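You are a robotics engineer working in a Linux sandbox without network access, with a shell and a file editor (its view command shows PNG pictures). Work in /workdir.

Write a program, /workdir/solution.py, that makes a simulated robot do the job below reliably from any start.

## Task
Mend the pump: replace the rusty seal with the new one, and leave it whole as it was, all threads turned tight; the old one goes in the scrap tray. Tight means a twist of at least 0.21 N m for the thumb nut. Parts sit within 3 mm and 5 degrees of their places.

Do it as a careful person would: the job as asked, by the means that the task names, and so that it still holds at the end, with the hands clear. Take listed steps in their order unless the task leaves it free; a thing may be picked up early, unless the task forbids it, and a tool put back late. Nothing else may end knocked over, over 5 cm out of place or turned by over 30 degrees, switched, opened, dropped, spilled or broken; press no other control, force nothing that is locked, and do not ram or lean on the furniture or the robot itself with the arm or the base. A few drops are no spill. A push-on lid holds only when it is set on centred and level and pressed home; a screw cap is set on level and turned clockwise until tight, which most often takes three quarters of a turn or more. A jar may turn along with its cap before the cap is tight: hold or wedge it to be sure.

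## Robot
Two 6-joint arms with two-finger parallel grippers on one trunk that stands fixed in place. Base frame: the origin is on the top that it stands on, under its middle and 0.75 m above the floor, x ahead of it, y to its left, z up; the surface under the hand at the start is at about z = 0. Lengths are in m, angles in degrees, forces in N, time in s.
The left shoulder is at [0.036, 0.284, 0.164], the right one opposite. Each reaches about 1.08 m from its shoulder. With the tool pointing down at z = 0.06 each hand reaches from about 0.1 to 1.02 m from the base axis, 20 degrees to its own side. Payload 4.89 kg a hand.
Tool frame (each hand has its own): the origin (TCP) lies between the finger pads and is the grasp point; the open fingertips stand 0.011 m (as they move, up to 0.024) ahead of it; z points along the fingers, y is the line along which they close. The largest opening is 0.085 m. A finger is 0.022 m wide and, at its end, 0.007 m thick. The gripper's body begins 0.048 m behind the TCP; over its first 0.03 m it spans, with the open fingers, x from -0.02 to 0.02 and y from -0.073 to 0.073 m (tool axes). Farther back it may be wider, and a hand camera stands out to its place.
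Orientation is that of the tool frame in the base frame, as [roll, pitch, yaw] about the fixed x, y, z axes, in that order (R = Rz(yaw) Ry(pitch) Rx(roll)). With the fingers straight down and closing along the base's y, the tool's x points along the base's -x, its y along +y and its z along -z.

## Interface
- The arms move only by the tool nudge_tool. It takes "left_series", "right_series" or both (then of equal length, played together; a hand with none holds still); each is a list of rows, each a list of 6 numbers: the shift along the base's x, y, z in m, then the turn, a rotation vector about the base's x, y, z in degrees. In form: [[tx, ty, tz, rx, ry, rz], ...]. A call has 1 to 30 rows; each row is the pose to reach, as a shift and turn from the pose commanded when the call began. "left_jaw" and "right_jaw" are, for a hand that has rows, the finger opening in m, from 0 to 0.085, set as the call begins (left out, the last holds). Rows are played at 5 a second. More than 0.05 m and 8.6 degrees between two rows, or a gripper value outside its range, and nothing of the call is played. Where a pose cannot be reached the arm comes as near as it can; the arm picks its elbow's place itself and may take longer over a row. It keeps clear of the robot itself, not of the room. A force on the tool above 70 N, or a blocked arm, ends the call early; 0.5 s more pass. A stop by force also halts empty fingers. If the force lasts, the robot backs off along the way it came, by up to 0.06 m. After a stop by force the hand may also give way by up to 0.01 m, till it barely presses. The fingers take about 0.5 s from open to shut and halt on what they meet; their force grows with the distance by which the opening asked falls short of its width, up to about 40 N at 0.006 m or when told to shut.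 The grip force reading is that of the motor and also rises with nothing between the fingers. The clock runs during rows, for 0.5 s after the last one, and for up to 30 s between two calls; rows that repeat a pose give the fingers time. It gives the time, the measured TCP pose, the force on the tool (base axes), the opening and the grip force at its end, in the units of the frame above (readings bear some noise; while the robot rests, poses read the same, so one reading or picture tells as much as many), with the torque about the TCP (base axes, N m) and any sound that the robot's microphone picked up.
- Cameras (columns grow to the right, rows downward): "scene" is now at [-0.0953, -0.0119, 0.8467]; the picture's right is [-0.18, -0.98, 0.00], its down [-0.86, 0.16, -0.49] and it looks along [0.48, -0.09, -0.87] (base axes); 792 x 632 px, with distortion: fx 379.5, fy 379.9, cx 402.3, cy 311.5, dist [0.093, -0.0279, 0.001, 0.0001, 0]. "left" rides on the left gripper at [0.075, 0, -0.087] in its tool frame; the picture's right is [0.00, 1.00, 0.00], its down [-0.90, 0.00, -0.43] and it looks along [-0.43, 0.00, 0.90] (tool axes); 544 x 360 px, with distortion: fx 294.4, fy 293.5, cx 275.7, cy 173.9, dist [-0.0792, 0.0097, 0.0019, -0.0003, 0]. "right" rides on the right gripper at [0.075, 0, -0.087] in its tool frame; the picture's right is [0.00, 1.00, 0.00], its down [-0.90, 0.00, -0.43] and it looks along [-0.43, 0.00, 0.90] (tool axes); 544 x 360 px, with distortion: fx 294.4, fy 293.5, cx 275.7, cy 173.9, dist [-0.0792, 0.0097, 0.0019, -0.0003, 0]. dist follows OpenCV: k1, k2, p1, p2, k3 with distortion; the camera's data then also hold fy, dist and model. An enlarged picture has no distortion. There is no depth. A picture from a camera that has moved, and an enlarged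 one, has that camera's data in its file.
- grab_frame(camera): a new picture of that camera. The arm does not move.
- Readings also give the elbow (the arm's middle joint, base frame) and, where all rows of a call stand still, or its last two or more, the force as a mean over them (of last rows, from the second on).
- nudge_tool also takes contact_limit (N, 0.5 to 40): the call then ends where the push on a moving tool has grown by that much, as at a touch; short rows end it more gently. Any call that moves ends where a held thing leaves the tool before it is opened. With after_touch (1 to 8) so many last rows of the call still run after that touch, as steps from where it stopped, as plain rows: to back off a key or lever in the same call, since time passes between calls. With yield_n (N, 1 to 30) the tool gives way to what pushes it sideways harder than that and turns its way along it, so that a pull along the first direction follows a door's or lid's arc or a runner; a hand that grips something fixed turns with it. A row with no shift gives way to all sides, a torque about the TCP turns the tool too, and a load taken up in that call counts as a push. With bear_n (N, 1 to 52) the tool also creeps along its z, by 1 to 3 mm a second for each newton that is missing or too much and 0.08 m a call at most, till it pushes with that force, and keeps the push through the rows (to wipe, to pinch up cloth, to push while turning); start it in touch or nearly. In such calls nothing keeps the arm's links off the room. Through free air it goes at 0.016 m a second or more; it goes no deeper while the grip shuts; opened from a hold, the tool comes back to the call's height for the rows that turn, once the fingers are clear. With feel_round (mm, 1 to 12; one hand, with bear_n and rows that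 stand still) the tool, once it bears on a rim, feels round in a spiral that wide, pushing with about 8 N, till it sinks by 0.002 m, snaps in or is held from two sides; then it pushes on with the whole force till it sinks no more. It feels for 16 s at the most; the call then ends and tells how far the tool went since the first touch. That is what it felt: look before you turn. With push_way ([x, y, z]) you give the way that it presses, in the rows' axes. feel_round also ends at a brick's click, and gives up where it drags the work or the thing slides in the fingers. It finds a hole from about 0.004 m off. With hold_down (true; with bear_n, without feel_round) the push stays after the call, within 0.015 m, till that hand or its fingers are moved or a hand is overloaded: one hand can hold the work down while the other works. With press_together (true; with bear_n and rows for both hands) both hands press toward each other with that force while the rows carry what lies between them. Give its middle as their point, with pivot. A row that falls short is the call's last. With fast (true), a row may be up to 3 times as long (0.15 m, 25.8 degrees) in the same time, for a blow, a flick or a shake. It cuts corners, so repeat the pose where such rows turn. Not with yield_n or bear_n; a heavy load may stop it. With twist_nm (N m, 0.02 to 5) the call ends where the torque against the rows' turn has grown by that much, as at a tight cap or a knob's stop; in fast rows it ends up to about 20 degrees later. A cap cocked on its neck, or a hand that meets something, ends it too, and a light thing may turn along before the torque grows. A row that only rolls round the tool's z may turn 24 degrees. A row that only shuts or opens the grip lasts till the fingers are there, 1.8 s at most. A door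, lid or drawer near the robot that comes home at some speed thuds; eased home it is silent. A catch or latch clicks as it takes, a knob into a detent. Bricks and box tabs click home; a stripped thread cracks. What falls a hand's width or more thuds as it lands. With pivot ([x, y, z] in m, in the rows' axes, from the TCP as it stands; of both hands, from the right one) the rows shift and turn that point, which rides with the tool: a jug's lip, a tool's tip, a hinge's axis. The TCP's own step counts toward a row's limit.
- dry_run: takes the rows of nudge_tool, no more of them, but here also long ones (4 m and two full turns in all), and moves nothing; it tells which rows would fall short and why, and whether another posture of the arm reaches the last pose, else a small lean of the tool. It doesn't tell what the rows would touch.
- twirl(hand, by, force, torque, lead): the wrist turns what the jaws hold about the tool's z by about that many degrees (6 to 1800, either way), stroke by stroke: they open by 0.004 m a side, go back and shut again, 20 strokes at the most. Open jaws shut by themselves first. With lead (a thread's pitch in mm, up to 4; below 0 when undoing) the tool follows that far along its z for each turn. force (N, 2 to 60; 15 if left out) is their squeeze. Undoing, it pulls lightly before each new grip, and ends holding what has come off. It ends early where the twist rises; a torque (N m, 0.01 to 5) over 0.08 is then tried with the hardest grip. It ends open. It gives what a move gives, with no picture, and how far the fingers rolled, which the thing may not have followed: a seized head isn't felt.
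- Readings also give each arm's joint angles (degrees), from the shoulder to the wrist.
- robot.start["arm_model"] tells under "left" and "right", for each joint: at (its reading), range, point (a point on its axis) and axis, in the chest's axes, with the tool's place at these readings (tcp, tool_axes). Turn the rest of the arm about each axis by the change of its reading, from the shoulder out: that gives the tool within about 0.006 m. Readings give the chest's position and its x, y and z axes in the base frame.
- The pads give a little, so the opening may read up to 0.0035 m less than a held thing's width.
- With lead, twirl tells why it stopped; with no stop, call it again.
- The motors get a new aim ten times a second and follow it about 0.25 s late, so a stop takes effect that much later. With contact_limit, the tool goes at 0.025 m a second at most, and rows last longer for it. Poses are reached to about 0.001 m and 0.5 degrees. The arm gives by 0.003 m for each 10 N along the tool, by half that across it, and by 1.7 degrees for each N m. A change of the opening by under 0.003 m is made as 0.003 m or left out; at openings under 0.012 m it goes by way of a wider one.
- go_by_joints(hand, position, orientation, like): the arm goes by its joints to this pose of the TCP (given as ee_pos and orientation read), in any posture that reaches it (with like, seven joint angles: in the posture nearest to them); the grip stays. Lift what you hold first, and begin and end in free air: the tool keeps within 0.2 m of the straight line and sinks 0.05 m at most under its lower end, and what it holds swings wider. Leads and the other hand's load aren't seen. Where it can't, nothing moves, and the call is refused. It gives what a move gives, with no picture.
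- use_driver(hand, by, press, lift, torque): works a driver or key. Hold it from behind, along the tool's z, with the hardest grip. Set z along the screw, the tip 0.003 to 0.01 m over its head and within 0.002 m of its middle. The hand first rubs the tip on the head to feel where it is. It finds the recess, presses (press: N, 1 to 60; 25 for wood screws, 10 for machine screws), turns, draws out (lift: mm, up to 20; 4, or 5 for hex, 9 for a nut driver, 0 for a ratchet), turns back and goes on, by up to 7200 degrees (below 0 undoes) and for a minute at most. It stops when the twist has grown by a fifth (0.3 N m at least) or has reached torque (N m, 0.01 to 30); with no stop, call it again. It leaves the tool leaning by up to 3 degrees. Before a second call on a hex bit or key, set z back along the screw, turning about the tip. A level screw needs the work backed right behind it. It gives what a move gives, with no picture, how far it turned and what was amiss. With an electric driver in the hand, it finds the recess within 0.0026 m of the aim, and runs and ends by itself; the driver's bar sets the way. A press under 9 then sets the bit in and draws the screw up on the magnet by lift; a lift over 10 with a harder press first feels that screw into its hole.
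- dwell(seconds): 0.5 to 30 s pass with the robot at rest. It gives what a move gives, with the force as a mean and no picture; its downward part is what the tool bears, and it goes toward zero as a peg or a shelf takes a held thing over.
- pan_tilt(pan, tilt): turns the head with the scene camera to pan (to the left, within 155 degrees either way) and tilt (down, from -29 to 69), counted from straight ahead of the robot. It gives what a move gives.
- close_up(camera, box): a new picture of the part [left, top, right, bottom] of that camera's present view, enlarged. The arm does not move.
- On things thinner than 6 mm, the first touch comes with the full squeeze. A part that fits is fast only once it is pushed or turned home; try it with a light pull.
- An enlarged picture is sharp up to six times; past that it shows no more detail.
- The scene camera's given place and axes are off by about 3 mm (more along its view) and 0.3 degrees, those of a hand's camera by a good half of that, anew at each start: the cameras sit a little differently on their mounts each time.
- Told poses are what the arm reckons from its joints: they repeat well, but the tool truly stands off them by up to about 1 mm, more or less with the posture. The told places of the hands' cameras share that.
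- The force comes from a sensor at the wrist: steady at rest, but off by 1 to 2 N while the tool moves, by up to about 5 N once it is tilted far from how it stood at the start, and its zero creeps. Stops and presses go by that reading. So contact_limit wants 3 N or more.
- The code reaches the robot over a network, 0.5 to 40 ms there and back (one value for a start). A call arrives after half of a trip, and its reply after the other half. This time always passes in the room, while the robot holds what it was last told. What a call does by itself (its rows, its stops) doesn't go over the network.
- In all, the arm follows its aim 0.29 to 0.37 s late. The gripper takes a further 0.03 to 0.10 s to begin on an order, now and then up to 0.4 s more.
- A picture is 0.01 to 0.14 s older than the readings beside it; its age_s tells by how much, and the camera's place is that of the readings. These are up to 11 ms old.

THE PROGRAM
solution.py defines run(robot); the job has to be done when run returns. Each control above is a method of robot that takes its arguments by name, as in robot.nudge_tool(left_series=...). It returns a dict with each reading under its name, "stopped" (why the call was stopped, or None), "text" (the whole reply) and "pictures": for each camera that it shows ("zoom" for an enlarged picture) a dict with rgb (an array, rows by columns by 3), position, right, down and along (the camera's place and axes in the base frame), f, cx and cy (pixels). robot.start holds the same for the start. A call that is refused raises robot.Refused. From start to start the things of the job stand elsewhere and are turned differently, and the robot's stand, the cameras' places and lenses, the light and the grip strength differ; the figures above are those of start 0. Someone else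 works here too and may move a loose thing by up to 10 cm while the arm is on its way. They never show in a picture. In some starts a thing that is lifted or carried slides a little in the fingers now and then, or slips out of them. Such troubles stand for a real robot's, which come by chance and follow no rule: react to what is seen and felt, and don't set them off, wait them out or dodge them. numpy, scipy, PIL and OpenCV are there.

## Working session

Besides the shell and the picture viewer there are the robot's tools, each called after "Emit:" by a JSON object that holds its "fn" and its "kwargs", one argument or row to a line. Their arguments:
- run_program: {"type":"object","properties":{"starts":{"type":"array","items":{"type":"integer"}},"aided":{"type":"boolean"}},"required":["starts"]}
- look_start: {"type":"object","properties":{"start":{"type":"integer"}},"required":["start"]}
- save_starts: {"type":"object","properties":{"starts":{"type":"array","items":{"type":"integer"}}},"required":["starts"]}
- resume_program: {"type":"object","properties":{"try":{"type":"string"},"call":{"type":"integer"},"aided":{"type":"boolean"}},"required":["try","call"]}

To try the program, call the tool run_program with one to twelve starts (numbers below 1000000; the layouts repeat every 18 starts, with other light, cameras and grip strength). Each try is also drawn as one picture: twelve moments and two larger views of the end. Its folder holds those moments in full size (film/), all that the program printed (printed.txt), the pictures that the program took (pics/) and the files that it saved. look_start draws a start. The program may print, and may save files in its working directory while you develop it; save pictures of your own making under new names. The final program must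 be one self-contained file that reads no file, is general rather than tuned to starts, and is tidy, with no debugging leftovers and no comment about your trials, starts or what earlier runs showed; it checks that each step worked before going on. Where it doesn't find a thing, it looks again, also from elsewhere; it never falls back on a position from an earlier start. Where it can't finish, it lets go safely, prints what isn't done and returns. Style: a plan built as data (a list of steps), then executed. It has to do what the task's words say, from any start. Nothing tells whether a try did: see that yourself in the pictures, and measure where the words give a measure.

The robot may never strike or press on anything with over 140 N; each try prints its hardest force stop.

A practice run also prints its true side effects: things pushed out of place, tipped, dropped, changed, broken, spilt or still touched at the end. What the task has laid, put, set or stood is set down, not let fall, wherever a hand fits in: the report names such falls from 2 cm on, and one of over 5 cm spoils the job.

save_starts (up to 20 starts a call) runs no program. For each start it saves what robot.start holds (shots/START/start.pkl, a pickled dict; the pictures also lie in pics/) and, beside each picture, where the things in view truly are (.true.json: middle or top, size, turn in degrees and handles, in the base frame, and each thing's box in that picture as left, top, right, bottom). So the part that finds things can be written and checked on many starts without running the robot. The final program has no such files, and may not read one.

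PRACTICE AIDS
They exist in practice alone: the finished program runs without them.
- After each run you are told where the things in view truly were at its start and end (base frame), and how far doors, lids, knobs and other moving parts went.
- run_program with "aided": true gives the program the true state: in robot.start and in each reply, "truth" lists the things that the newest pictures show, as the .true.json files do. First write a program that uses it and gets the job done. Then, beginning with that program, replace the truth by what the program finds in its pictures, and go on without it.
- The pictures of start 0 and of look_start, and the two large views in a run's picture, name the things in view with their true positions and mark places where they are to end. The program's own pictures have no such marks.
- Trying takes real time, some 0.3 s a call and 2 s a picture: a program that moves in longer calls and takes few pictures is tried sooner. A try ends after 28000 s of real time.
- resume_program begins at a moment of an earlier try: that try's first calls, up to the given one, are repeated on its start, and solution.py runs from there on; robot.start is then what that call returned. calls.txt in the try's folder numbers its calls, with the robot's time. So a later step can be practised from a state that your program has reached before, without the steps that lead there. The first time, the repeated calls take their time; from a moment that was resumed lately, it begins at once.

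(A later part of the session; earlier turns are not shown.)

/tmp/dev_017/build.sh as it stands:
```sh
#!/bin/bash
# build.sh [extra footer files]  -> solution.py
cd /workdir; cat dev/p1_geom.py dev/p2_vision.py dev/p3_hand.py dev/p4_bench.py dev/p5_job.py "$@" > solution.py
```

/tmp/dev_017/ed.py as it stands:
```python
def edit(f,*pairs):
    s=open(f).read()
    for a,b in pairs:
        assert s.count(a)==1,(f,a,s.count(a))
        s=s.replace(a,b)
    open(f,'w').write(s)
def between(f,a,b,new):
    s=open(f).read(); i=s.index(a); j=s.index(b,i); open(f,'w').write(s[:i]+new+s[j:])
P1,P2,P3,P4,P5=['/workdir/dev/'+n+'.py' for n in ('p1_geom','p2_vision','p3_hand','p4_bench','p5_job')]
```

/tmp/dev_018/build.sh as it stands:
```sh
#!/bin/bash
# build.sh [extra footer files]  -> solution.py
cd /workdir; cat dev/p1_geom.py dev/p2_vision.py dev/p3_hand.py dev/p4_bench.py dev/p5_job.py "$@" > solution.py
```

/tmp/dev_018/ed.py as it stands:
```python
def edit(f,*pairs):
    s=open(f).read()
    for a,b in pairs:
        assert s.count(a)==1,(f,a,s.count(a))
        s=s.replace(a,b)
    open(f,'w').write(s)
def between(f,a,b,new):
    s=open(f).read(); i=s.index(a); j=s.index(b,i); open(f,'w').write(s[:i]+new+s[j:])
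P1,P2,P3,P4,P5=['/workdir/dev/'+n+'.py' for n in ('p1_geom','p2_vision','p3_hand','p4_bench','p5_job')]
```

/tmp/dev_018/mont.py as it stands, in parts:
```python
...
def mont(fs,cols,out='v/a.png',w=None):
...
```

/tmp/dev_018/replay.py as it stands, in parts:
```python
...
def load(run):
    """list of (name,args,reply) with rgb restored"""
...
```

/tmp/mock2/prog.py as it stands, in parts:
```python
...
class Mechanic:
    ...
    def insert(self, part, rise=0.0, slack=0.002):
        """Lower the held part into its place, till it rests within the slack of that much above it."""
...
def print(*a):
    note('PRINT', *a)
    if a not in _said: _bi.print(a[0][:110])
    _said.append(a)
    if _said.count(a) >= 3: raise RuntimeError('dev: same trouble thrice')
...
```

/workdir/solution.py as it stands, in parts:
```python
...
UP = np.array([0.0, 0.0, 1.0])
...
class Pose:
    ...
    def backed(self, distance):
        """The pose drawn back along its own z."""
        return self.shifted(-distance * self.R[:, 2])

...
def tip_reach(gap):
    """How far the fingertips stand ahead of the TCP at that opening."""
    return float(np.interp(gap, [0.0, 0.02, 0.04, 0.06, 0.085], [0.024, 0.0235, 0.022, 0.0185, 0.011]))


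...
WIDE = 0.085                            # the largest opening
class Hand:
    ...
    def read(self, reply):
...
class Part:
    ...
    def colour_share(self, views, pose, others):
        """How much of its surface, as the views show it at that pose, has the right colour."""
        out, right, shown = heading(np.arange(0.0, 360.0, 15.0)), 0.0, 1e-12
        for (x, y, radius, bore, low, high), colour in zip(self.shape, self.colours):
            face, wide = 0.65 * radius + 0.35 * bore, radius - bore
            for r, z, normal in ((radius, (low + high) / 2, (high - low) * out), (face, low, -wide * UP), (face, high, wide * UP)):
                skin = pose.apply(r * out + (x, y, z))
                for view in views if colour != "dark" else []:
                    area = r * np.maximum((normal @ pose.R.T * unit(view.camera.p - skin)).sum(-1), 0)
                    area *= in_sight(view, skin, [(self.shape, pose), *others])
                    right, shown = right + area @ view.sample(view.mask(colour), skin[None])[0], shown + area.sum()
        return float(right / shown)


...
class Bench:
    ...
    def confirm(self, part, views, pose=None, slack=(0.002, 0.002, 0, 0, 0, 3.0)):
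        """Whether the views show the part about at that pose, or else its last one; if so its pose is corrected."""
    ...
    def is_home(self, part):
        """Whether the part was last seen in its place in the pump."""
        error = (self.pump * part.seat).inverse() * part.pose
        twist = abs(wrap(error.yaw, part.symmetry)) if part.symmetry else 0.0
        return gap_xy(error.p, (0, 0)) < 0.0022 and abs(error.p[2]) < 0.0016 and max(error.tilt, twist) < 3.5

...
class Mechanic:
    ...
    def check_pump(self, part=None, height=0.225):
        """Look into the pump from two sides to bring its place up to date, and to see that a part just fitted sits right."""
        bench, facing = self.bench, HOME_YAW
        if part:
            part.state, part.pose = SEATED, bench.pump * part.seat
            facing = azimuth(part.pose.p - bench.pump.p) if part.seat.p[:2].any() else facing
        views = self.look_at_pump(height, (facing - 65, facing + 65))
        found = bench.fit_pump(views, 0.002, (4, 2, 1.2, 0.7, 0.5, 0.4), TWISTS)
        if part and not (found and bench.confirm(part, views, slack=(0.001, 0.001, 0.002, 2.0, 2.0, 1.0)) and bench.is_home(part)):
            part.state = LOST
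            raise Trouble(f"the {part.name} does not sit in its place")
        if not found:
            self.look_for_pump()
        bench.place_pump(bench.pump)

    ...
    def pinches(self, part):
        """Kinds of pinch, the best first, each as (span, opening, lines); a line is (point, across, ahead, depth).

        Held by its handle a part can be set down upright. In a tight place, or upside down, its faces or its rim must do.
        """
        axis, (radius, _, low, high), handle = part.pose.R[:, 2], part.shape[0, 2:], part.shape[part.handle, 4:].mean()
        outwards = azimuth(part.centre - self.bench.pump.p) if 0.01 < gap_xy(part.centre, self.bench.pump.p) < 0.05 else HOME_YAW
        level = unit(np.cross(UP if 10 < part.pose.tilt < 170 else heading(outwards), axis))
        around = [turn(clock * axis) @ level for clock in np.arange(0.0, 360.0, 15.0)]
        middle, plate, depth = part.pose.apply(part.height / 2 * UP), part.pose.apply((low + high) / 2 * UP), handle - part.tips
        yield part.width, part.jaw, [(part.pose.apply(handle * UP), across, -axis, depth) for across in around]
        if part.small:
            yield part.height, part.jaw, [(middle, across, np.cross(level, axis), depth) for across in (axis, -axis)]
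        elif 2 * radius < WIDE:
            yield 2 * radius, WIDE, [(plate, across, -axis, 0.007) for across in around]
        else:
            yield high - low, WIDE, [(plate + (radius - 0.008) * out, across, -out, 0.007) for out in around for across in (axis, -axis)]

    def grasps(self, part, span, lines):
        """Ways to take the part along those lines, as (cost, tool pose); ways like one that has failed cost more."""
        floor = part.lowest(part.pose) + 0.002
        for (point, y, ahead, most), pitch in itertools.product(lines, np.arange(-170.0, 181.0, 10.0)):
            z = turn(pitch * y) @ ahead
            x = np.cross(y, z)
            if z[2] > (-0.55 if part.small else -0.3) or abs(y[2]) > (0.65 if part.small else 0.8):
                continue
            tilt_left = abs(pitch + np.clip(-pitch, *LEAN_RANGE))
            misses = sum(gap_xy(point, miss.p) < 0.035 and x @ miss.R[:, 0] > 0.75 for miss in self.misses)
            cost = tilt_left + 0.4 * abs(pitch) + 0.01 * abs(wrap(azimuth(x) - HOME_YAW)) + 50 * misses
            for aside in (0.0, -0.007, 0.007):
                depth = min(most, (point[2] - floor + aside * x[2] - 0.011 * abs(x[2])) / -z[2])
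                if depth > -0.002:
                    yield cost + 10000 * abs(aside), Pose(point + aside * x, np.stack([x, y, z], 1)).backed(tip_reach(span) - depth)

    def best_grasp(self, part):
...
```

```bash
cd /workdir; cat > /tmp/e.py <<'E'
exec(open('/workdir/dev/ed.py').read())
edit(P4,('''            for r, z, normal in ((radius, (low + high) / 2, (high - low) * out), (face, low, -wide * UP), (face, high, wide * UP)):
''','''            sides = (radius, (low + high) / 2, (high - low) * out), (face, low, -wide * UP), (face, high, wide * UP)
            for r, z, normal in sides:
'''))
edit(P5,('''        if part and not (found and bench.confirm(part, views, slack=(0.001, 0.001, 0.002, 2.0, 2.0, 1.0)) and bench.is_home(part)):
''','''        slack = (0.001, 0.001, 0.002, 2.0, 2.0, 1.0)
        if part and not (found and bench.confirm(part, views, slack=slack) and bench.is_home(part)):
'''),
('''            yield high - low, WIDE, [(plate + (radius - 0.008) * out, across, -out, 0.007) for out in around for across in (axis, -axis)]
''','''            yield high - low, WIDE, [(plate + (radius - 0.008) * out, across, -out, 0.007)
                                     for out in around for across in (axis, -axis)]
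'''),
('''                    yield cost + 10000 * abs(aside), Pose(point + aside * x, np.stack([x, y, z], 1)).backed(tip_reach(span) - depth)
''','''                    tips = Pose(point + aside * x + depth * z, np.stack([x, y, z], 1))
                    yield cost + 10000 * abs(aside), tips.backed(tip_reach(span))
'''))
E
python /tmp/e.py; (timeout 560 python dev/mock.py 14 > /tmp/m5.txt 2>&1 &  timeout 560 python dev/mock.py 11 "move:cover=200" "slide:impeller:2=3,0,1" > /tmp/m4.txt 2>&1; wait); cat /tmp/m5.txt /tmp/m4.txt | cut -c1-400; bash dev/build.sh; python -c "import solution"; rm -rf /tmp/dev_019; cp -r dev /tmp/dev_019; cp solution.py /tmp/solution_019.py; df -h /workdir | tail -1
```

```text
The pump is mended.
sim 1057 s, real 41 s, 149 pictures unused {}
rusty seal [17.0, -190.0, -121.0] False | new seal [0.1, -0.0, 0.0] False | impeller [-0.0, -0.0, 0.0] False | shaft cap [-0.0, -0.0, 0.0] True | diffuser [-0.1, -0.1, 0.0] False | cover [-0.1, -0.1, 0.0] False | nut 1 [0.0, -0.0, 0.0] True | nut 2 [-0.1, -0.0, 0.0] True | nut 3 [-0.1, -0.1, 0.0] True
The pump is mended.
sim 1073 s, real 60 s, 152 pictures unused {}
rusty seal [-148.6, -264.5, -121.0] False | new seal [0.0, -0.0, 0.0] False | impeller [-0.1, -0.0, 0.0] False | shaft cap [0.0, 0.0, 0.0] True | diffuser [-0.1, 0.0, 0.0] False | cover [-0.1, 0.0, 0.0] False | nut 1 [-0.0, -0.0, 0.0] True | nut 2 [-0.0, 0.1, 0.0] True | nut 3 [-0.1, -0.0, 0.0] True
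/dev/vda        252G  8.4G   73G  11% /
```

Emit:
{"fn": "run_program", "kwargs": {
  "starts": [600,601,602,603,604,605,606,607,608,609,610,611]
}}

```text
start 600: the program ran to its end; ended at 1188 s after 804 calls; force stops 0; side effects: none; picture: runs/019_start600/film.png
truly, at the start (base frame, m): new seal middle [0.265, -0.06, 0.006], turned 152.0 degrees; pump cover middle [0.204, 0.1, 0.176], turned -90.0 degrees; thumb nut middle [0.257, 0.1, 0.169], turned -90.0 degrees; thumb nut middle [0.164, 0.154, 0.169], turned -90.0 degrees; thumb nut middle [0.164, 0.046, 0.169], turned -90.0 degrees; pump scrap top [0.205, -0.23, 0.004], turned -90.0 degrees; leaflet middle [0.454, 0.359, 0.133], turned -92.0 degrees
truly, at the end (base frame, m): diffuser plate middle [0.195, 0.1, 0.158], turned -90.0 degrees; pump cover middle [0.204, 0.1, 0.176], turned -90.0 degrees; shaft cap middle [0.195, 0.1, 0.165], turned -90.0 degrees; thumb nut middle [0.257, 0.1, 0.169], turned 92.0 degrees; thumb nut middle [0.164, 0.154, 0.169], turned 118.0 degrees; thumb nut middle [0.164, 0.046, 0.169], turned 98.0 degrees; rusty seal middle [0.221, -0.231, 0.01], turned -90.0 degrees; pump scrap top [0.205, -0.23, 0.004], turned -90.0 degrees; scrap tray middle [0.205, -0.23, 0.014], turned -90.0 degrees
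The pump is mended.

start 601: the program ran to its end; ended at 1234 s after 826 calls; force stops 0; side effects: none; picture: runs/019_start601/film.png
truly, at the start (base frame, m): new seal middle [0.064, -0.064, 0.006], turned 81.0 degrees; diffuser plate middle [0.195, 0.1, 0.158], turned -90.0 degrees; pump cover middle [0.204, 0.1, 0.176], turned -90.0 degrees; shaft cap middle [0.195, 0.1, 0.165], turned -90.0 degrees; thumb nut middle [0.257, 0.1, 0.169], turned -90.0 degrees; thumb nut middle [0.164, 0.154, 0.169], turned -90.0 degrees; thumb nut middle [0.164, 0.046, 0.169], turned -90.0 degrees; pump scrap top [0.205, -0.23, 0.004], turned -90.0 degrees; leaflet middle [0.46, 0.359, 0.133], turned -75.0 degrees
truly, at the end (base frame, m): diffuser plate middle [0.196, 0.1, 0.158], turned -90.0 degrees; pump cover middle [0.204, 0.1, 0.176], turned -90.0 degrees; shaft cap middle [0.195, 0.1, 0.165], turned -91.0 degrees; thumb nut middle [0.257, 0.1, 0.169], turned 91.0 degrees; thumb nut middle [0.164, 0.154, 0.169], turned 115.0 degrees; thumb nut middle [0.164, 0.046, 0.169], turned 98.0 degrees; rusty seal middle [0.222, -0.231, 0.01], turned -90.0 degrees; pump scrap top [0.205, -0.23, 0.004], turned -90.0 degrees; scrap tray middle [0.205, -0.23, 0.014], turned -90.0 degrees
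The pump is mended.

start 602: the program ran to its end; ended at 1347 s after 887 calls; force stops 0; side effects: none; picture: runs/019_start602/film.png
truly, at the start (base frame, m): new seal middle [0.209, -0.073, 0.006], turned 122.0 degrees; pump cover middle [0.204, 0.1, 0.176], turned -90.0 degrees; shaft cap middle [0.195, 0.1, 0.165], turned -90.0 degrees; thumb nut middle [0.257, 0.1, 0.169], turned -90.0 degrees; thumb nut middle [0.164, 0.154, 0.169], turned -90.0 degrees; thumb nut middle [0.164, 0.046, 0.169], turned -90.0 degrees; pump scrap top [0.205, -0.23, 0.004], turned -90.0 degrees; leaflet middle [0.393, 0.45, 0.133], turned -80.0 degrees
truly, at the end (base frame, m): diffuser plate middle [0.196, 0.099, 0.158], turned -90.0 degrees; pump cover middle [0.205, 0.1, 0.176], turned -90.0 degrees; shaft cap middle [0.195, 0.1, 0.165], turned -90.0 degrees; thumb nut middle [0.257, 0.1, 0.169], turned 92.0 degrees; thumb nut middle [0.164, 0.153, 0.169], turned 114.0 degrees; thumb nut middle [0.164, 0.046, 0.169], turned 97.0 degrees; rusty seal middle [0.225, -0.23, 0.01], turned -90.0 degrees; pump scrap top [0.205, -0.23, 0.004], turned -90.0 degrees; scrap tray middle [0.205, -0.23, 0.014], turned -90.0 degrees
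fit the new seal: the new seal is not where it was
The pump is mended.

start 603: the program ran to its end; ended at 1234 s after 803 calls; force stops 0; side effects: none; picture: runs/019_start603/film.png
truly, at the start (base frame, m): pump cover middle [0.204, 0.1, 0.176], turned -90.0 degrees; thumb nut middle [0.257, 0.1, 0.169], turned -90.0 degrees; thumb nut middle [0.164, 0.154, 0.169], turned -90.0 degrees; thumb nut middle [0.164, 0.046, 0.169], turned -90.0 degrees; leaflet middle [0.526, 0.34, 0.133], turned -89.0 degrees; spares box middle [0.555, -0.34, 0.035], turned -96.0 degrees
truly, at the end (base frame, m): diffuser plate middle [0.195, 0.1, 0.158], turned -90.0 degrees; pump cover middle [0.204, 0.1, 0.176], turned -90.0 degrees; shaft cap middle [0.195, 0.1, 0.165], turned -90.0 degrees; thumb nut middle [0.257, 0.099, 0.169], turned 93.0 degrees; thumb nut middle [0.164, 0.154, 0.169], turned 115.0 degrees; thumb nut middle [0.164, 0.046, 0.169], turned 102.0 degrees; rusty seal middle [0.221, -0.23, 0.01], turned -90.0 degrees; pump scrap top [0.205, -0.23, 0.004], turned -90.0 degrees; scrap tray middle [0.205, -0.23, 0.014], turned -90.0 degrees
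The pump is mended.

start 604: the program ran to its end; ended at 1328 s after 903 calls; force stops 0; side effects: none; picture: runs/019_start604/film.png
truly, at the start (base frame, m): new seal middle [0.211, -0.228, 0.006], turned -67.0 degrees; diffuser plate middle [0.195, 0.1, 0.158], turned -90.0 degrees; pump cover middle [0.204, 0.1, 0.176], turned -90.0 degrees; shaft cap middle [0.195, 0.1, 0.165], turned -90.0 degrees; thumb nut middle [0.257, 0.1, 0.169], turned -90.0 degrees; thumb nut middle [0.164, 0.154, 0.169], turned -90.0 degrees; thumb nut middle [0.164, 0.046, 0.169], turned -90.0 degrees; pump scrap top [0.201, -0.108, 0.004], turned 179.0 degrees; spares box middle [0.555, -0.34, 0.035], turned -96.0 degrees; leaflet middle [0.482, 0.39, 0.133], turned -90.0 degrees
truly, at the end (base frame, m): diffuser plate middle [0.196, 0.1, 0.158], turned -89.0 degrees; pump cover middle [0.205, 0.101, 0.176], turned -90.0 degrees; shaft cap middle [0.195, 0.1, 0.165], turned -90.0 degrees; thumb nut middle [0.257, 0.1, 0.169], turned 91.0 degrees; thumb nut middle [0.164, 0.154, 0.169], turned 110.0 degrees; thumb nut middle [0.164, 0.046, 0.169], turned 99.0 degrees; rusty seal middle [0.202, -0.106, 0.01], turned -89.0 degrees; pump scrap top [0.201, -0.108, 0.004], turned 179.0 degrees
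fit the diffuser: the diffuser is not where it was
The pump is mended.

start 605: the program ran to its end; ended at 1196 s after 809 calls; force stops 0; side effects: none; picture: runs/019_start605/film.png
truly, at the start (base frame, m): new seal middle [0.385, 0.012, 0.006], turned 63.0 degrees; pump cover middle [0.154, 0.05, 0.176], turned -90.0 degrees; thumb nut middle [0.207, 0.05, 0.169], turned -90.0 degrees; thumb nut middle [0.114, 0.104, 0.169], turned -90.0 degrees; thumb nut middle [0.114, -0.004, 0.169], turned -90.0 degrees; leaflet middle [0.375, 0.328, 0.133], turned -91.0 degrees
truly, at the end (base frame, m): diffuser plate middle [0.146, 0.05, 0.158], turned -90.0 degrees; pump cover middle [0.154, 0.05, 0.176], turned -90.0 degrees; shaft cap middle [0.145, 0.05, 0.165], turned -70.0 degrees; thumb nut middle [0.207, 0.05, 0.169], turned 88.0 degrees; thumb nut middle [0.114, 0.104, 0.169], turned 117.0 degrees; thumb nut middle [0.114, -0.004, 0.169], turned 70.0 degrees
The pump is mended.

start 606: the program ran to its end; ended at 1180 s after 804 calls; force stops 0; side effects: none; picture: runs/019_start606/film.png
truly, at the start (base frame, m): new seal middle [0.075, 0.145, 0.006], turned 147.0 degrees; diffuser plate middle [0.195, 0.1, 0.158], turned -90.0 degrees; pump cover middle [0.204, 0.1, 0.176], turned -90.0 degrees; shaft cap middle [0.195, 0.1, 0.165], turned -90.0 degrees; thumb nut middle [0.257, 0.1, 0.169], turned -90.0 degrees; thumb nut middle [0.164, 0.154, 0.169], turned -90.0 degrees; thumb nut middle [0.164, 0.046, 0.169], turned -90.0 degrees; pump scrap top [0.205, -0.23, 0.004], turned -90.0 degrees; leaflet middle [0.432, 0.371, 0.133], turned -78.0 degrees; spares box middle [0.555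, -0.34, 0.035], turned -96.0 degrees
truly, at the end (base frame, m): diffuser plate middle [0.196, 0.1, 0.158], turned -90.0 degrees; pump cover middle [0.204, 0.1, 0.176], turned -90.0 degrees; shaft cap middle [0.195, 0.1, 0.165], turned -90.0 degrees; thumb nut middle [0.257, 0.1, 0.169], turned 87.0 degrees; thumb nut middle [0.164, 0.153, 0.169], turned 111.0 degrees; thumb nut middle [0.164, 0.046, 0.169], turned 94.0 degrees; rusty seal middle [0.221, -0.23, 0.01], turned -90.0 degrees; pump scrap top [0.205, -0.23, 0.004], turned -90.0 degrees; scrap tray middle [0.205, -0.23, 0.014], turned -90.0 degrees
The pump is mended.

start 607: the program ran to its end; ended at 1230 s after 806 calls; force stops 0; side effects: none; picture: runs/019_start607/film.png
truly, at the start (base frame, m): new seal middle [0.327, -0.037, 0.006], turned -18.0 degrees; pump cover middle [0.204, 0.15, 0.176], turned -90.0 degrees; shaft cap middle [0.195, 0.15, 0.165], turned -90.0 degrees; thumb nut middle [0.257, 0.15, 0.169], turned -90.0 degrees; thumb nut middle [0.164, 0.204, 0.169], turned -90.0 degrees; thumb nut middle [0.164, 0.096, 0.169], turned -90.0 degrees; pump scrap top [0.205, -0.18, 0.004], turned -90.0 degrees; leaflet middle [0.39, 0.486, 0.133], turned -87.0 degrees; spares box middle [0.555, -0.29, 0.035], turned -96.0 degrees
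truly, at the end (base frame, m): diffuser plate middle [0.196, 0.15, 0.158], turned -90.0 degrees; pump cover middle [0.204, 0.151, 0.176], turned -90.0 degrees; shaft cap middle [0.195, 0.15, 0.165], turned -90.0 degrees; thumb nut middle [0.257, 0.15, 0.169], turned 87.0 degrees; thumb nut middle [0.164, 0.204, 0.169], turned 115.0 degrees; thumb nut middle [0.164, 0.096, 0.169], turned 100.0 degrees; rusty seal middle [0.206, -0.178, 0.01], turned -90.0 degrees; pump scrap top [0.205, -0.18, 0.004], turned -90.0 degrees; scrap tray middle [0.205, -0.18, 0.014], turned -90.0 degrees
The pump is mended.

start 608: the program ran to its end; ended at 1461 s after 1003 calls; force stops 0; side effects: none; picture: runs/019_start608/film.png
truly, at the start (base frame, m): new seal middle [-0.002, -0.194, 0.006], turned -136.0 degrees; pump cover middle [0.154, 0.0, 0.176], turned -90.0 degrees; thumb nut middle [0.207, 0.0, 0.169], turned -90.0 degrees; thumb nut middle [0.114, 0.054, 0.169], turned -90.0 degrees; thumb nut middle [0.114, -0.054, 0.169], turned -90.0 degrees; spares box middle [0.505, -0.44, 0.035], turned -96.0 degrees
truly, at the end (base frame, m): diffuser plate middle [0.145, -0.001, 0.158], turned -90.0 degrees; pump cover middle [0.154, -0.001, 0.176], turned -90.0 degrees; shaft cap middle [0.145, 0.0, 0.165], turned -68.0 degrees; thumb nut middle [0.207, 0.0, 0.169], turned 95.0 degrees; thumb nut middle [0.114, 0.053, 0.169], turned 112.0 degrees; thumb nut middle [0.114, -0.054, 0.169], turned 94.0 degrees; rusty seal middle [0.206, -0.173, 0.01], turned -90.0 degrees; pump scrap top [0.205, -0.174, 0.004], turned 66.0 degrees; scrap tray middle [0.205, -0.174, 0.014], turned 66.0 degrees
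fit the impeller: the impeller slipped out of the fingers
fit the cover: the cover is not where it was
screw nut 1 tight: the nut 1 did not go into its place
The pump is mended.

start 609: the program ran to its end; ended at 1336 s after 898 calls; force stops 0; side effects: none; picture: runs/019_start609/film.png
truly, at the start (base frame, m): new seal middle [0.216, -0.006, 0.006], turned 140.0 degrees; pump cover middle [0.204, 0.15, 0.176], turned -90.0 degrees; shaft cap middle [0.195, 0.15, 0.165], turned -90.0 degrees; thumb nut middle [0.257, 0.15, 0.169], turned -90.0 degrees; thumb nut middle [0.164, 0.204, 0.169], turned -90.0 degrees; thumb nut middle [0.164, 0.096, 0.169], turned -90.0 degrees; pump scrap top [0.077, -0.146, 0.004], turned -166.0 degrees; leaflet middle [0.427, 0.461, 0.133], turned -73.0 degrees; spare pump motor middle [0.196, 0.139, 0.09], turned -90.0 degrees
truly, at the end (base frame, m): diffuser plate middle [0.195, 0.15, 0.158], turned -90.0 degrees; pump cover middle [0.204, 0.15, 0.176], turned -90.0 degrees; shaft cap middle [0.195, 0.15, 0.165], turned -90.0 degrees; thumb nut middle [0.257, 0.15, 0.169], turned 90.0 degrees; thumb nut middle [0.164, 0.204, 0.169], turned 114.0 degrees; thumb nut middle [0.164, 0.096, 0.169], turned 96.0 degrees; rusty seal middle [0.078, -0.146, 0.01], turned -90.0 degrees; pump scrap top [0.077, -0.146, 0.004], turned -166.0 degrees
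fit the cover: the cover slipped out of the fingers
screw nut 1 tight: the nut 1 did not go into its place
The pump is mended.

start 610: the program ran to its end; ended at 1214 s after 816 calls; force stops 0; side effects: none; picture: runs/019_start610/film.png
truly, at the start (base frame, m): new seal middle [0.072, 0.093, 0.006], turned 169.0 degrees; diffuser plate middle [0.195, 0.05, 0.158], turned -90.0 degrees; pump cover middle [0.204, 0.05, 0.176], turned -90.0 degrees; shaft cap middle [0.195, 0.05, 0.165], turned -90.0 degrees; thumb nut middle [0.257, 0.05, 0.169], turned -90.0 degrees; thumb nut middle [0.164, 0.104, 0.169], turned -90.0 degrees; thumb nut middle [0.164, -0.004, 0.169], turned -90.0 degrees; pump scrap top [0.205, -0.28, 0.004], turned -90.0 degrees; leaflet middle [0.423, 0.216, 0.133], turned -92.0 degrees
truly, at the end (base frame, m): diffuser plate middle [0.196, 0.051, 0.158], turned -90.0 degrees; pump cover middle [0.204, 0.05, 0.176], turned -90.0 degrees; shaft cap middle [0.195, 0.05, 0.165], turned -90.0 degrees; thumb nut middle [0.257, 0.05, 0.169], turned 88.0 degrees; thumb nut middle [0.164, 0.104, 0.169], turned 111.0 degrees; thumb nut middle [0.164, -0.004, 0.169], turned 95.0 degrees; rusty seal middle [0.208, -0.277, 0.01], turned -70.0 degrees; pump scrap top [0.205, -0.28, 0.004], turned -90.0 degrees
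The pump is mended.

start 611: the program ran to its end; ended at 1309 s after 888 calls; force stops 1, the hardest at 70 N; side effects: none; picture: runs/019_start611/film.png
truly, at the start (base frame, m): new seal middle [0.271, -0.1, 0.006], turned -28.0 degrees; pump cover middle [0.204, 0.1, 0.176], turned -90.0 degrees; thumb nut middle [0.257, 0.1, 0.169], turned -90.0 degrees; thumb nut middle [0.164, 0.154, 0.169], turned -90.0 degrees; thumb nut middle [0.164, 0.046, 0.169], turned -90.0 degrees; pump scrap top [0.205, -0.23, 0.004], turned -90.0 degrees; leaflet middle [0.442, 0.392, 0.133], turned -103.0 degrees
truly, at the end (base frame, m): new seal middle [0.195, 0.1, 0.131], turned -21.0 degrees; diffuser plate middle [0.196, 0.1, 0.158], turned -90.0 degrees; pump cover middle [0.204, 0.099, 0.176], turned -90.0 degrees; shaft cap middle [0.195, 0.1, 0.165], turned -90.0 degrees; thumb nut middle [0.257, 0.1, 0.169], turned 84.0 degrees; thumb nut middle [0.164, 0.153, 0.169], turned 114.0 degrees; thumb nut middle [0.164, 0.046, 0.169], turned 94.0 degrees; rusty seal middle [0.222, -0.229, 0.01], turned -90.0 degrees; pump scrap top [0.205, -0.23, 0.004], turned -90.0 degrees; scrap tray middle [0.205, -0.23, 0.014], turned -90.0 degrees
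fit the new seal: the new seal is not where it was
The pump is mended.
```

```bash
cd /workdir; ls runs/019_start611 runs/019_start611/film; cat runs/019_start611/printed.txt; head -5 runs/019_start611/calls.txt | cut -c1-300; grep -n -i "passed its limit\|70 N" runs/019_start611/calls.txt | cut -c1-400
```

```text
runs/019_start611:
calls.txt
film
film.png
pics
printed.txt
solution.py

runs/019_start611/film:
00_0s.png
01_43s.png
02_99s.png
03_149s.png
04_216s.png
05_303s.png
06_471s.png
07_649s.png
08_800s.png
09_938s.png
10_1159s.png
11_1309s.png
fit the new seal: the new seal is not where it was
The pump is mended.
1 4.5 s nudge_tool
2 4.5 s dry_run
3 4.5 s dry_run
4 8.2 s nudge_tool
5 9.2 s nudge_tool
```

View /workdir/runs/019_start605/film.png

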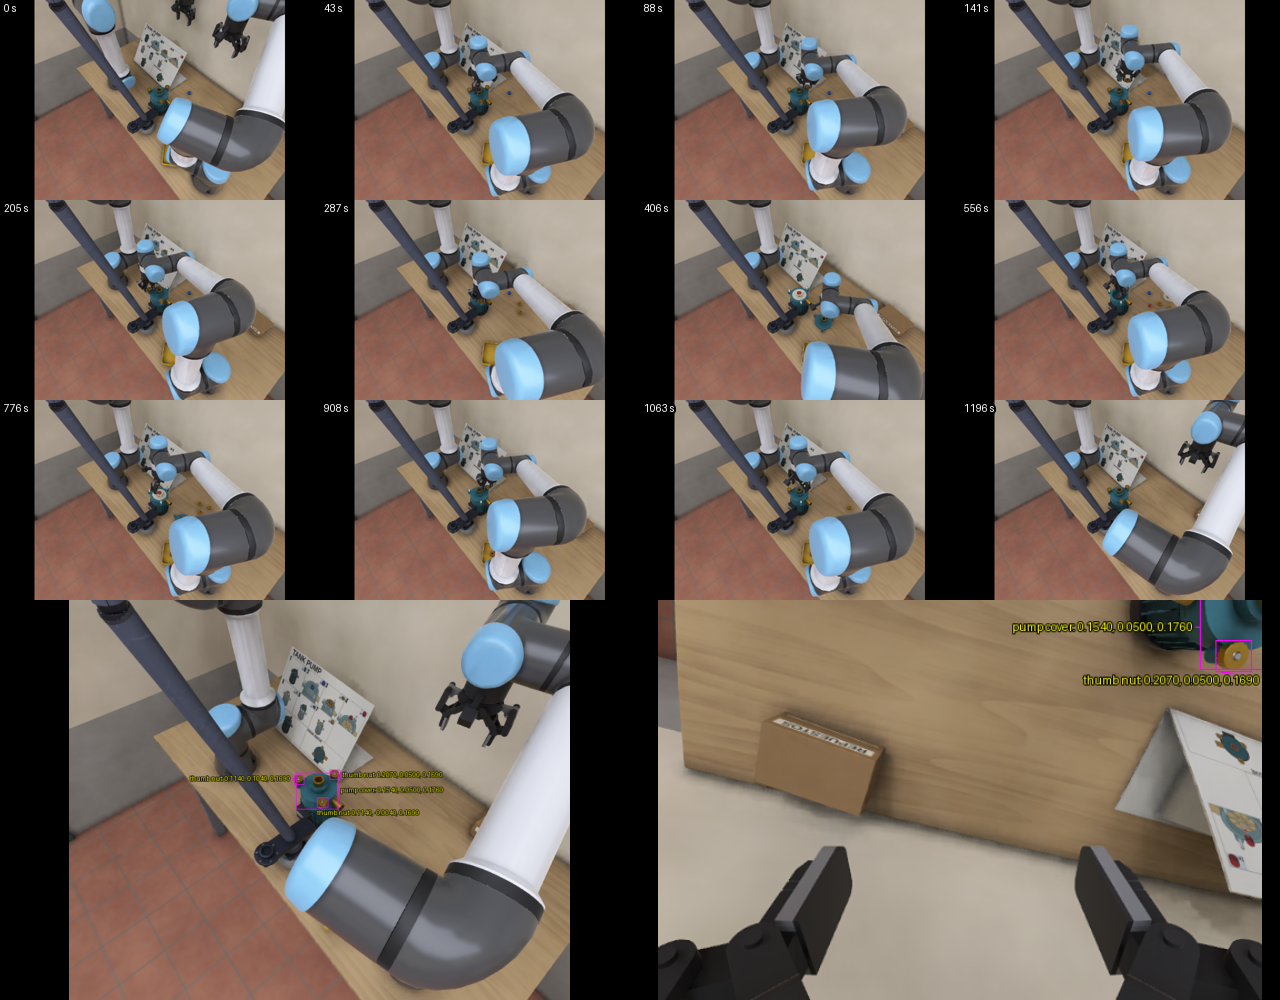

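```bash
cd /workdir; ls runs/019_start605/pics | tail -8; ls runs/019_start605/pics | wc -l; cat > /tmp/a.py <<'E'
import glob,sys,cv2; sys.path.insert(0,'/workdir/dev'); from mont import mont
ims=[]
for r in sorted(glob.glob('/workdir/runs/%s_*'%sys.argv[1])):
    f=sorted(glob.glob(r+'/pics/*right.png'))[-2]; im=cv2.imread(f); cv2.putText(im,r[-3:],(5,25),0,0.9,(255,255,255),2); ims.append(cv2.resize(im,(408,270),interpolation=cv2.INTER_AREA))
mont(ims,3)
E
cp /tmp/a.py dev/lasttray.py; python dev/lasttray.py 019; grep -v "nudge_tool$\|dry_run$\|close_up$\|grab_frame$" runs/019_start611/calls.txt | head
```

```text
849_zoom.json
849_zoom.png
854_right.json
854_right.png
858_right.json
858_right.png
862_right.json
862_right.png
304
```

View /workdir/v/a.png

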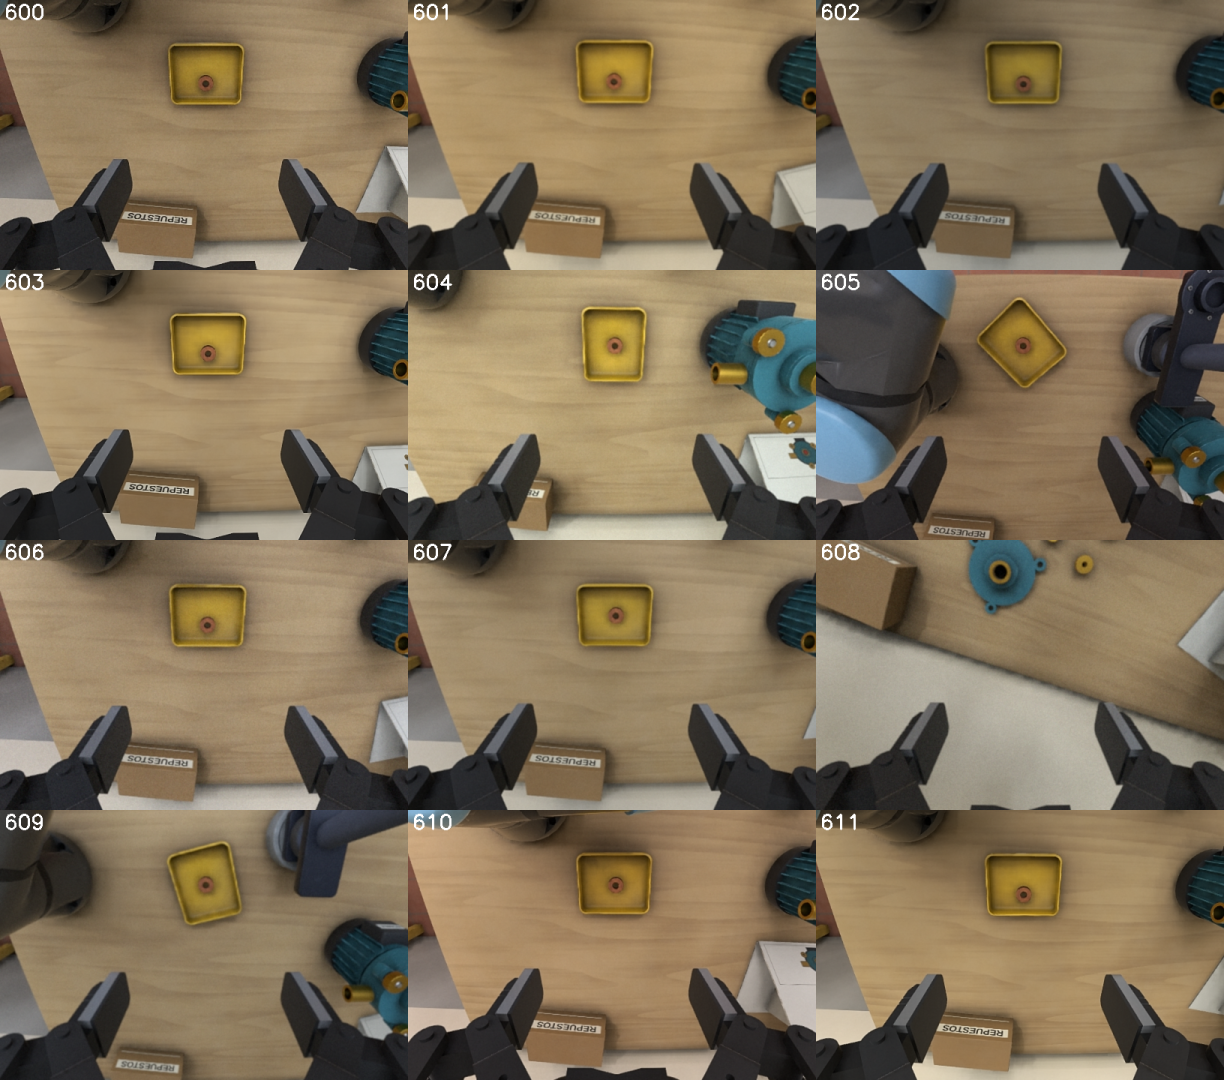

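```bash
cd /workdir; sed -i "s|sorted(glob.glob(r+'/pics/\*right.png'))|sorted(glob.glob(r+'/pics/*right.png'),key=lambda f:int(f.split('/')[-1].split('_')[0]))|" dev/lasttray.py; python - <<'E'
import glob,json,os
r='/workdir/runs/019_start611'
calls=[l.split() for l in open(r+'/calls.txt')]
pc=[c for c in calls if c[3] in('close_up','grab_frame')]
fs=sorted(glob.glob(r+'/pics/*.json'),key=lambda f:int(os.path.basename(f).split('_')[0]))
fs=[f for f in fs if not os.path.basename(f).startswith('000')]
print(len(pc),len(fs))
for c,f in zip(pc,fs):
    j=json.load(open(f))
    if 600<float(c[1])<860: print(c[0],c[1],os.path.basename(f),j.get('position'))
E
```

```text
166 166
412 602.9 456_zoom.json [0.1624, 0.1668, 0.3116]
416 607.2 460_zoom.json [0.1634, 0.0311, 0.3117]
421 612.2 465_zoom.json [0.1961, -0.1011, 0.2137]
423 616.1 468_zoom.json [0.1966, -0.1002, 0.1532]
430 623.2 475_zoom.json [0.163, 0.0309, 0.3464]
434 627.5 479_zoom.json [0.1624, 0.1673, 0.3461]
439 631.5 484_right.json [0.2452, -0.0291, 0.3861]
443 634.8 488_right.json [0.2002, -0.125, 0.3866]
447 638.2 492_right.json [0.2964, -0.1705, 0.3865]
451 641.5 496_right.json [0.3417, -0.0742, 0.386]
458 652.5 504_zoom.json [0.0589, -0.0188, 0.2258]
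465 660.1 511_zoom.json [0.2866, -0.1383, 0.169]
473 670.0 519_zoom.json [0.2196, 0.0034, 0.2193]
479 683.8 526_zoom.json [0.117, -0.1177, 0.1771]
481 687.5 528_zoom.json [0.1313, -0.1033, 0.1207]
483 690.4 530_zoom.json [0.1416, -0.0949, 0.0828]
485 691.5 532_zoom.json [0.1416, -0.0949, 0.0829]
493 699.6 540_zoom.json [0.2202, -0.1894, 0.1329]
498 706.7 545_zoom.json [0.2209, -0.189, 0.1432]
503 709.5 550_zoom.json [0.2475, -0.2252, 0.2132]
505 713.5 552_zoom.json [0.2475, -0.226, 0.1528]
507 716.4 554_zoom.json [0.248, -0.2259, 0.1124]
509 717.5 556_zoom.json [0.2474, -0.2257, 0.1131]
515 725.2 563_zoom.json [0.1624, 0.0316, 0.3195]
526 740.2 574_zoom.json [0.1631, 0.0312, 0.3113]
530 744.6 578_zoom.json [0.1635, 0.1674, 0.3116]
535 750.5 583_zoom.json [0.439, -0.1381, 0.2209]
537 754.2 585_zoom.json [0.4386, -0.1382, 0.1612]
539 757.1 587_zoom.json [0.4387, -0.138, 0.1208]
541 758.2 590_zoom.json [0.4387, -0.1382, 0.1208]
548 766.8 597_zoom.json [0.1198, 0.0997, 0.3263]
557 780.5 606_zoom.json [0.1629, 0.1679, 0.3114]
561 784.8 610_zoom.json [0.1621, 0.0315, 0.3115]
566 789.9 615_zoom.json [0.318, -0.2099, 0.2134]
568 793.8 617_zoom.json [0.3187, -0.2096, 0.1527]
570 796.7 619_zoom.json [0.3189, -0.2096, 0.1127]
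572 797.8 621_zoom.json [0.3188, -0.2096, 0.1129]
578 805.0 628_zoom.json [0.12, 0.1006, 0.3197]
594 824.8 644_zoom.json [0.1626, 0.1673, 0.3118]
598 829.2 648_zoom.json [0.1628, 0.0312, 0.3118]
604 835.0 654_zoom.json [0.1193, 0.0993, 0.3704]
606 838.7 656_zoom.json [0.1195, 0.0994, 0.3102]
608 841.6 658_zoom.json [0.1195, 0.0996, 0.2701]
610 842.7 661_zoom.json [0.1186, 0.0997, 0.2695]
620 852.0 671_zoom.json [0.257, -0.0297, 0.2189]
622 855.7 673_zoom.json [0.2579, -0.0296, 0.1586]
624 858.6 675_zoom.json [0.2575, -0.0295, 0.1185]
```

```bash
cd /workdir; P=runs/019_start611/pics; python - <<'E'
import sys; sys.path.insert(0,'/workdir/dev'); from mont import mont
P='/workdir/runs/019_start611/pics/'
mont([P+n+'.png' for n in '465_zoom 468_zoom 484_right 504_zoom 511_zoom 519_zoom 526_zoom 528_zoom 530_zoom 532_zoom 540_zoom 545_zoom'.split()],3,w=408)
E
sed -n 420,510p runs/019_start611/calls.txt | grep -v dry_run | tr '\n' ';' | sed 's/ s nudge_tool//g'; ls $P | sed 's/_.*//' | sort -nu | tr '\n' ' ' | cut -c1-10; cat $P/468_zoom.json | head -40 | tr -d ' \n'
```

```text
420 612.2;421 612.2 s close_up;422 616.1;423 616.1 s close_up;424 617.4;427 619.1;428 621.9;429 623.2;430 623.2 s close_up;433 627.5;434 627.5 s close_up;437 629.4;438 631.5;439 631.5 s grab_frame;442 634.8;443 634.8 s grab_frame;446 638.2;447 638.2 s grab_frame;450 641.5;451 641.5 s grab_frame;455 648.8;456 650.9;457 652.5;458 652.5 s close_up;462 653.8;463 658.6;464 660.0;465 660.1 s close_up;469 661.5;470 666.5;471 668.8;472 670.0;473 670.0 s close_up;476 678.3;477 682.5;478 683.7;479 683.8 s close_up;480 687.4;481 687.5 s close_up;482 690.3;483 690.4 s close_up;484 691.4;485 691.5 s close_up;486 694.3;490 695.7;491 698.5;492 699.6;493 699.6 s close_up;494 702.1;495 704.0;496 705.0;497 706.7;498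 706.7 s close_up;501 707.9;502 709.5;503 709.5 s close_up;504 713.4;505 713.5 s close_up;506 716.3;507 716.4 s close_up;508 717.4;509 717.5 s close_up;510 720.1;000 007 01
{"position":[0.1966,-0.1002,0.1532],"right":[0.0019,1.0,-0.0014],"down":[0.9048,-0.0011,0.4257],"along":[0.4257,-0.0021,-0.9048],"f":965.2,"cx":269.2,"cy":159.0,"age_s":0.069}
```

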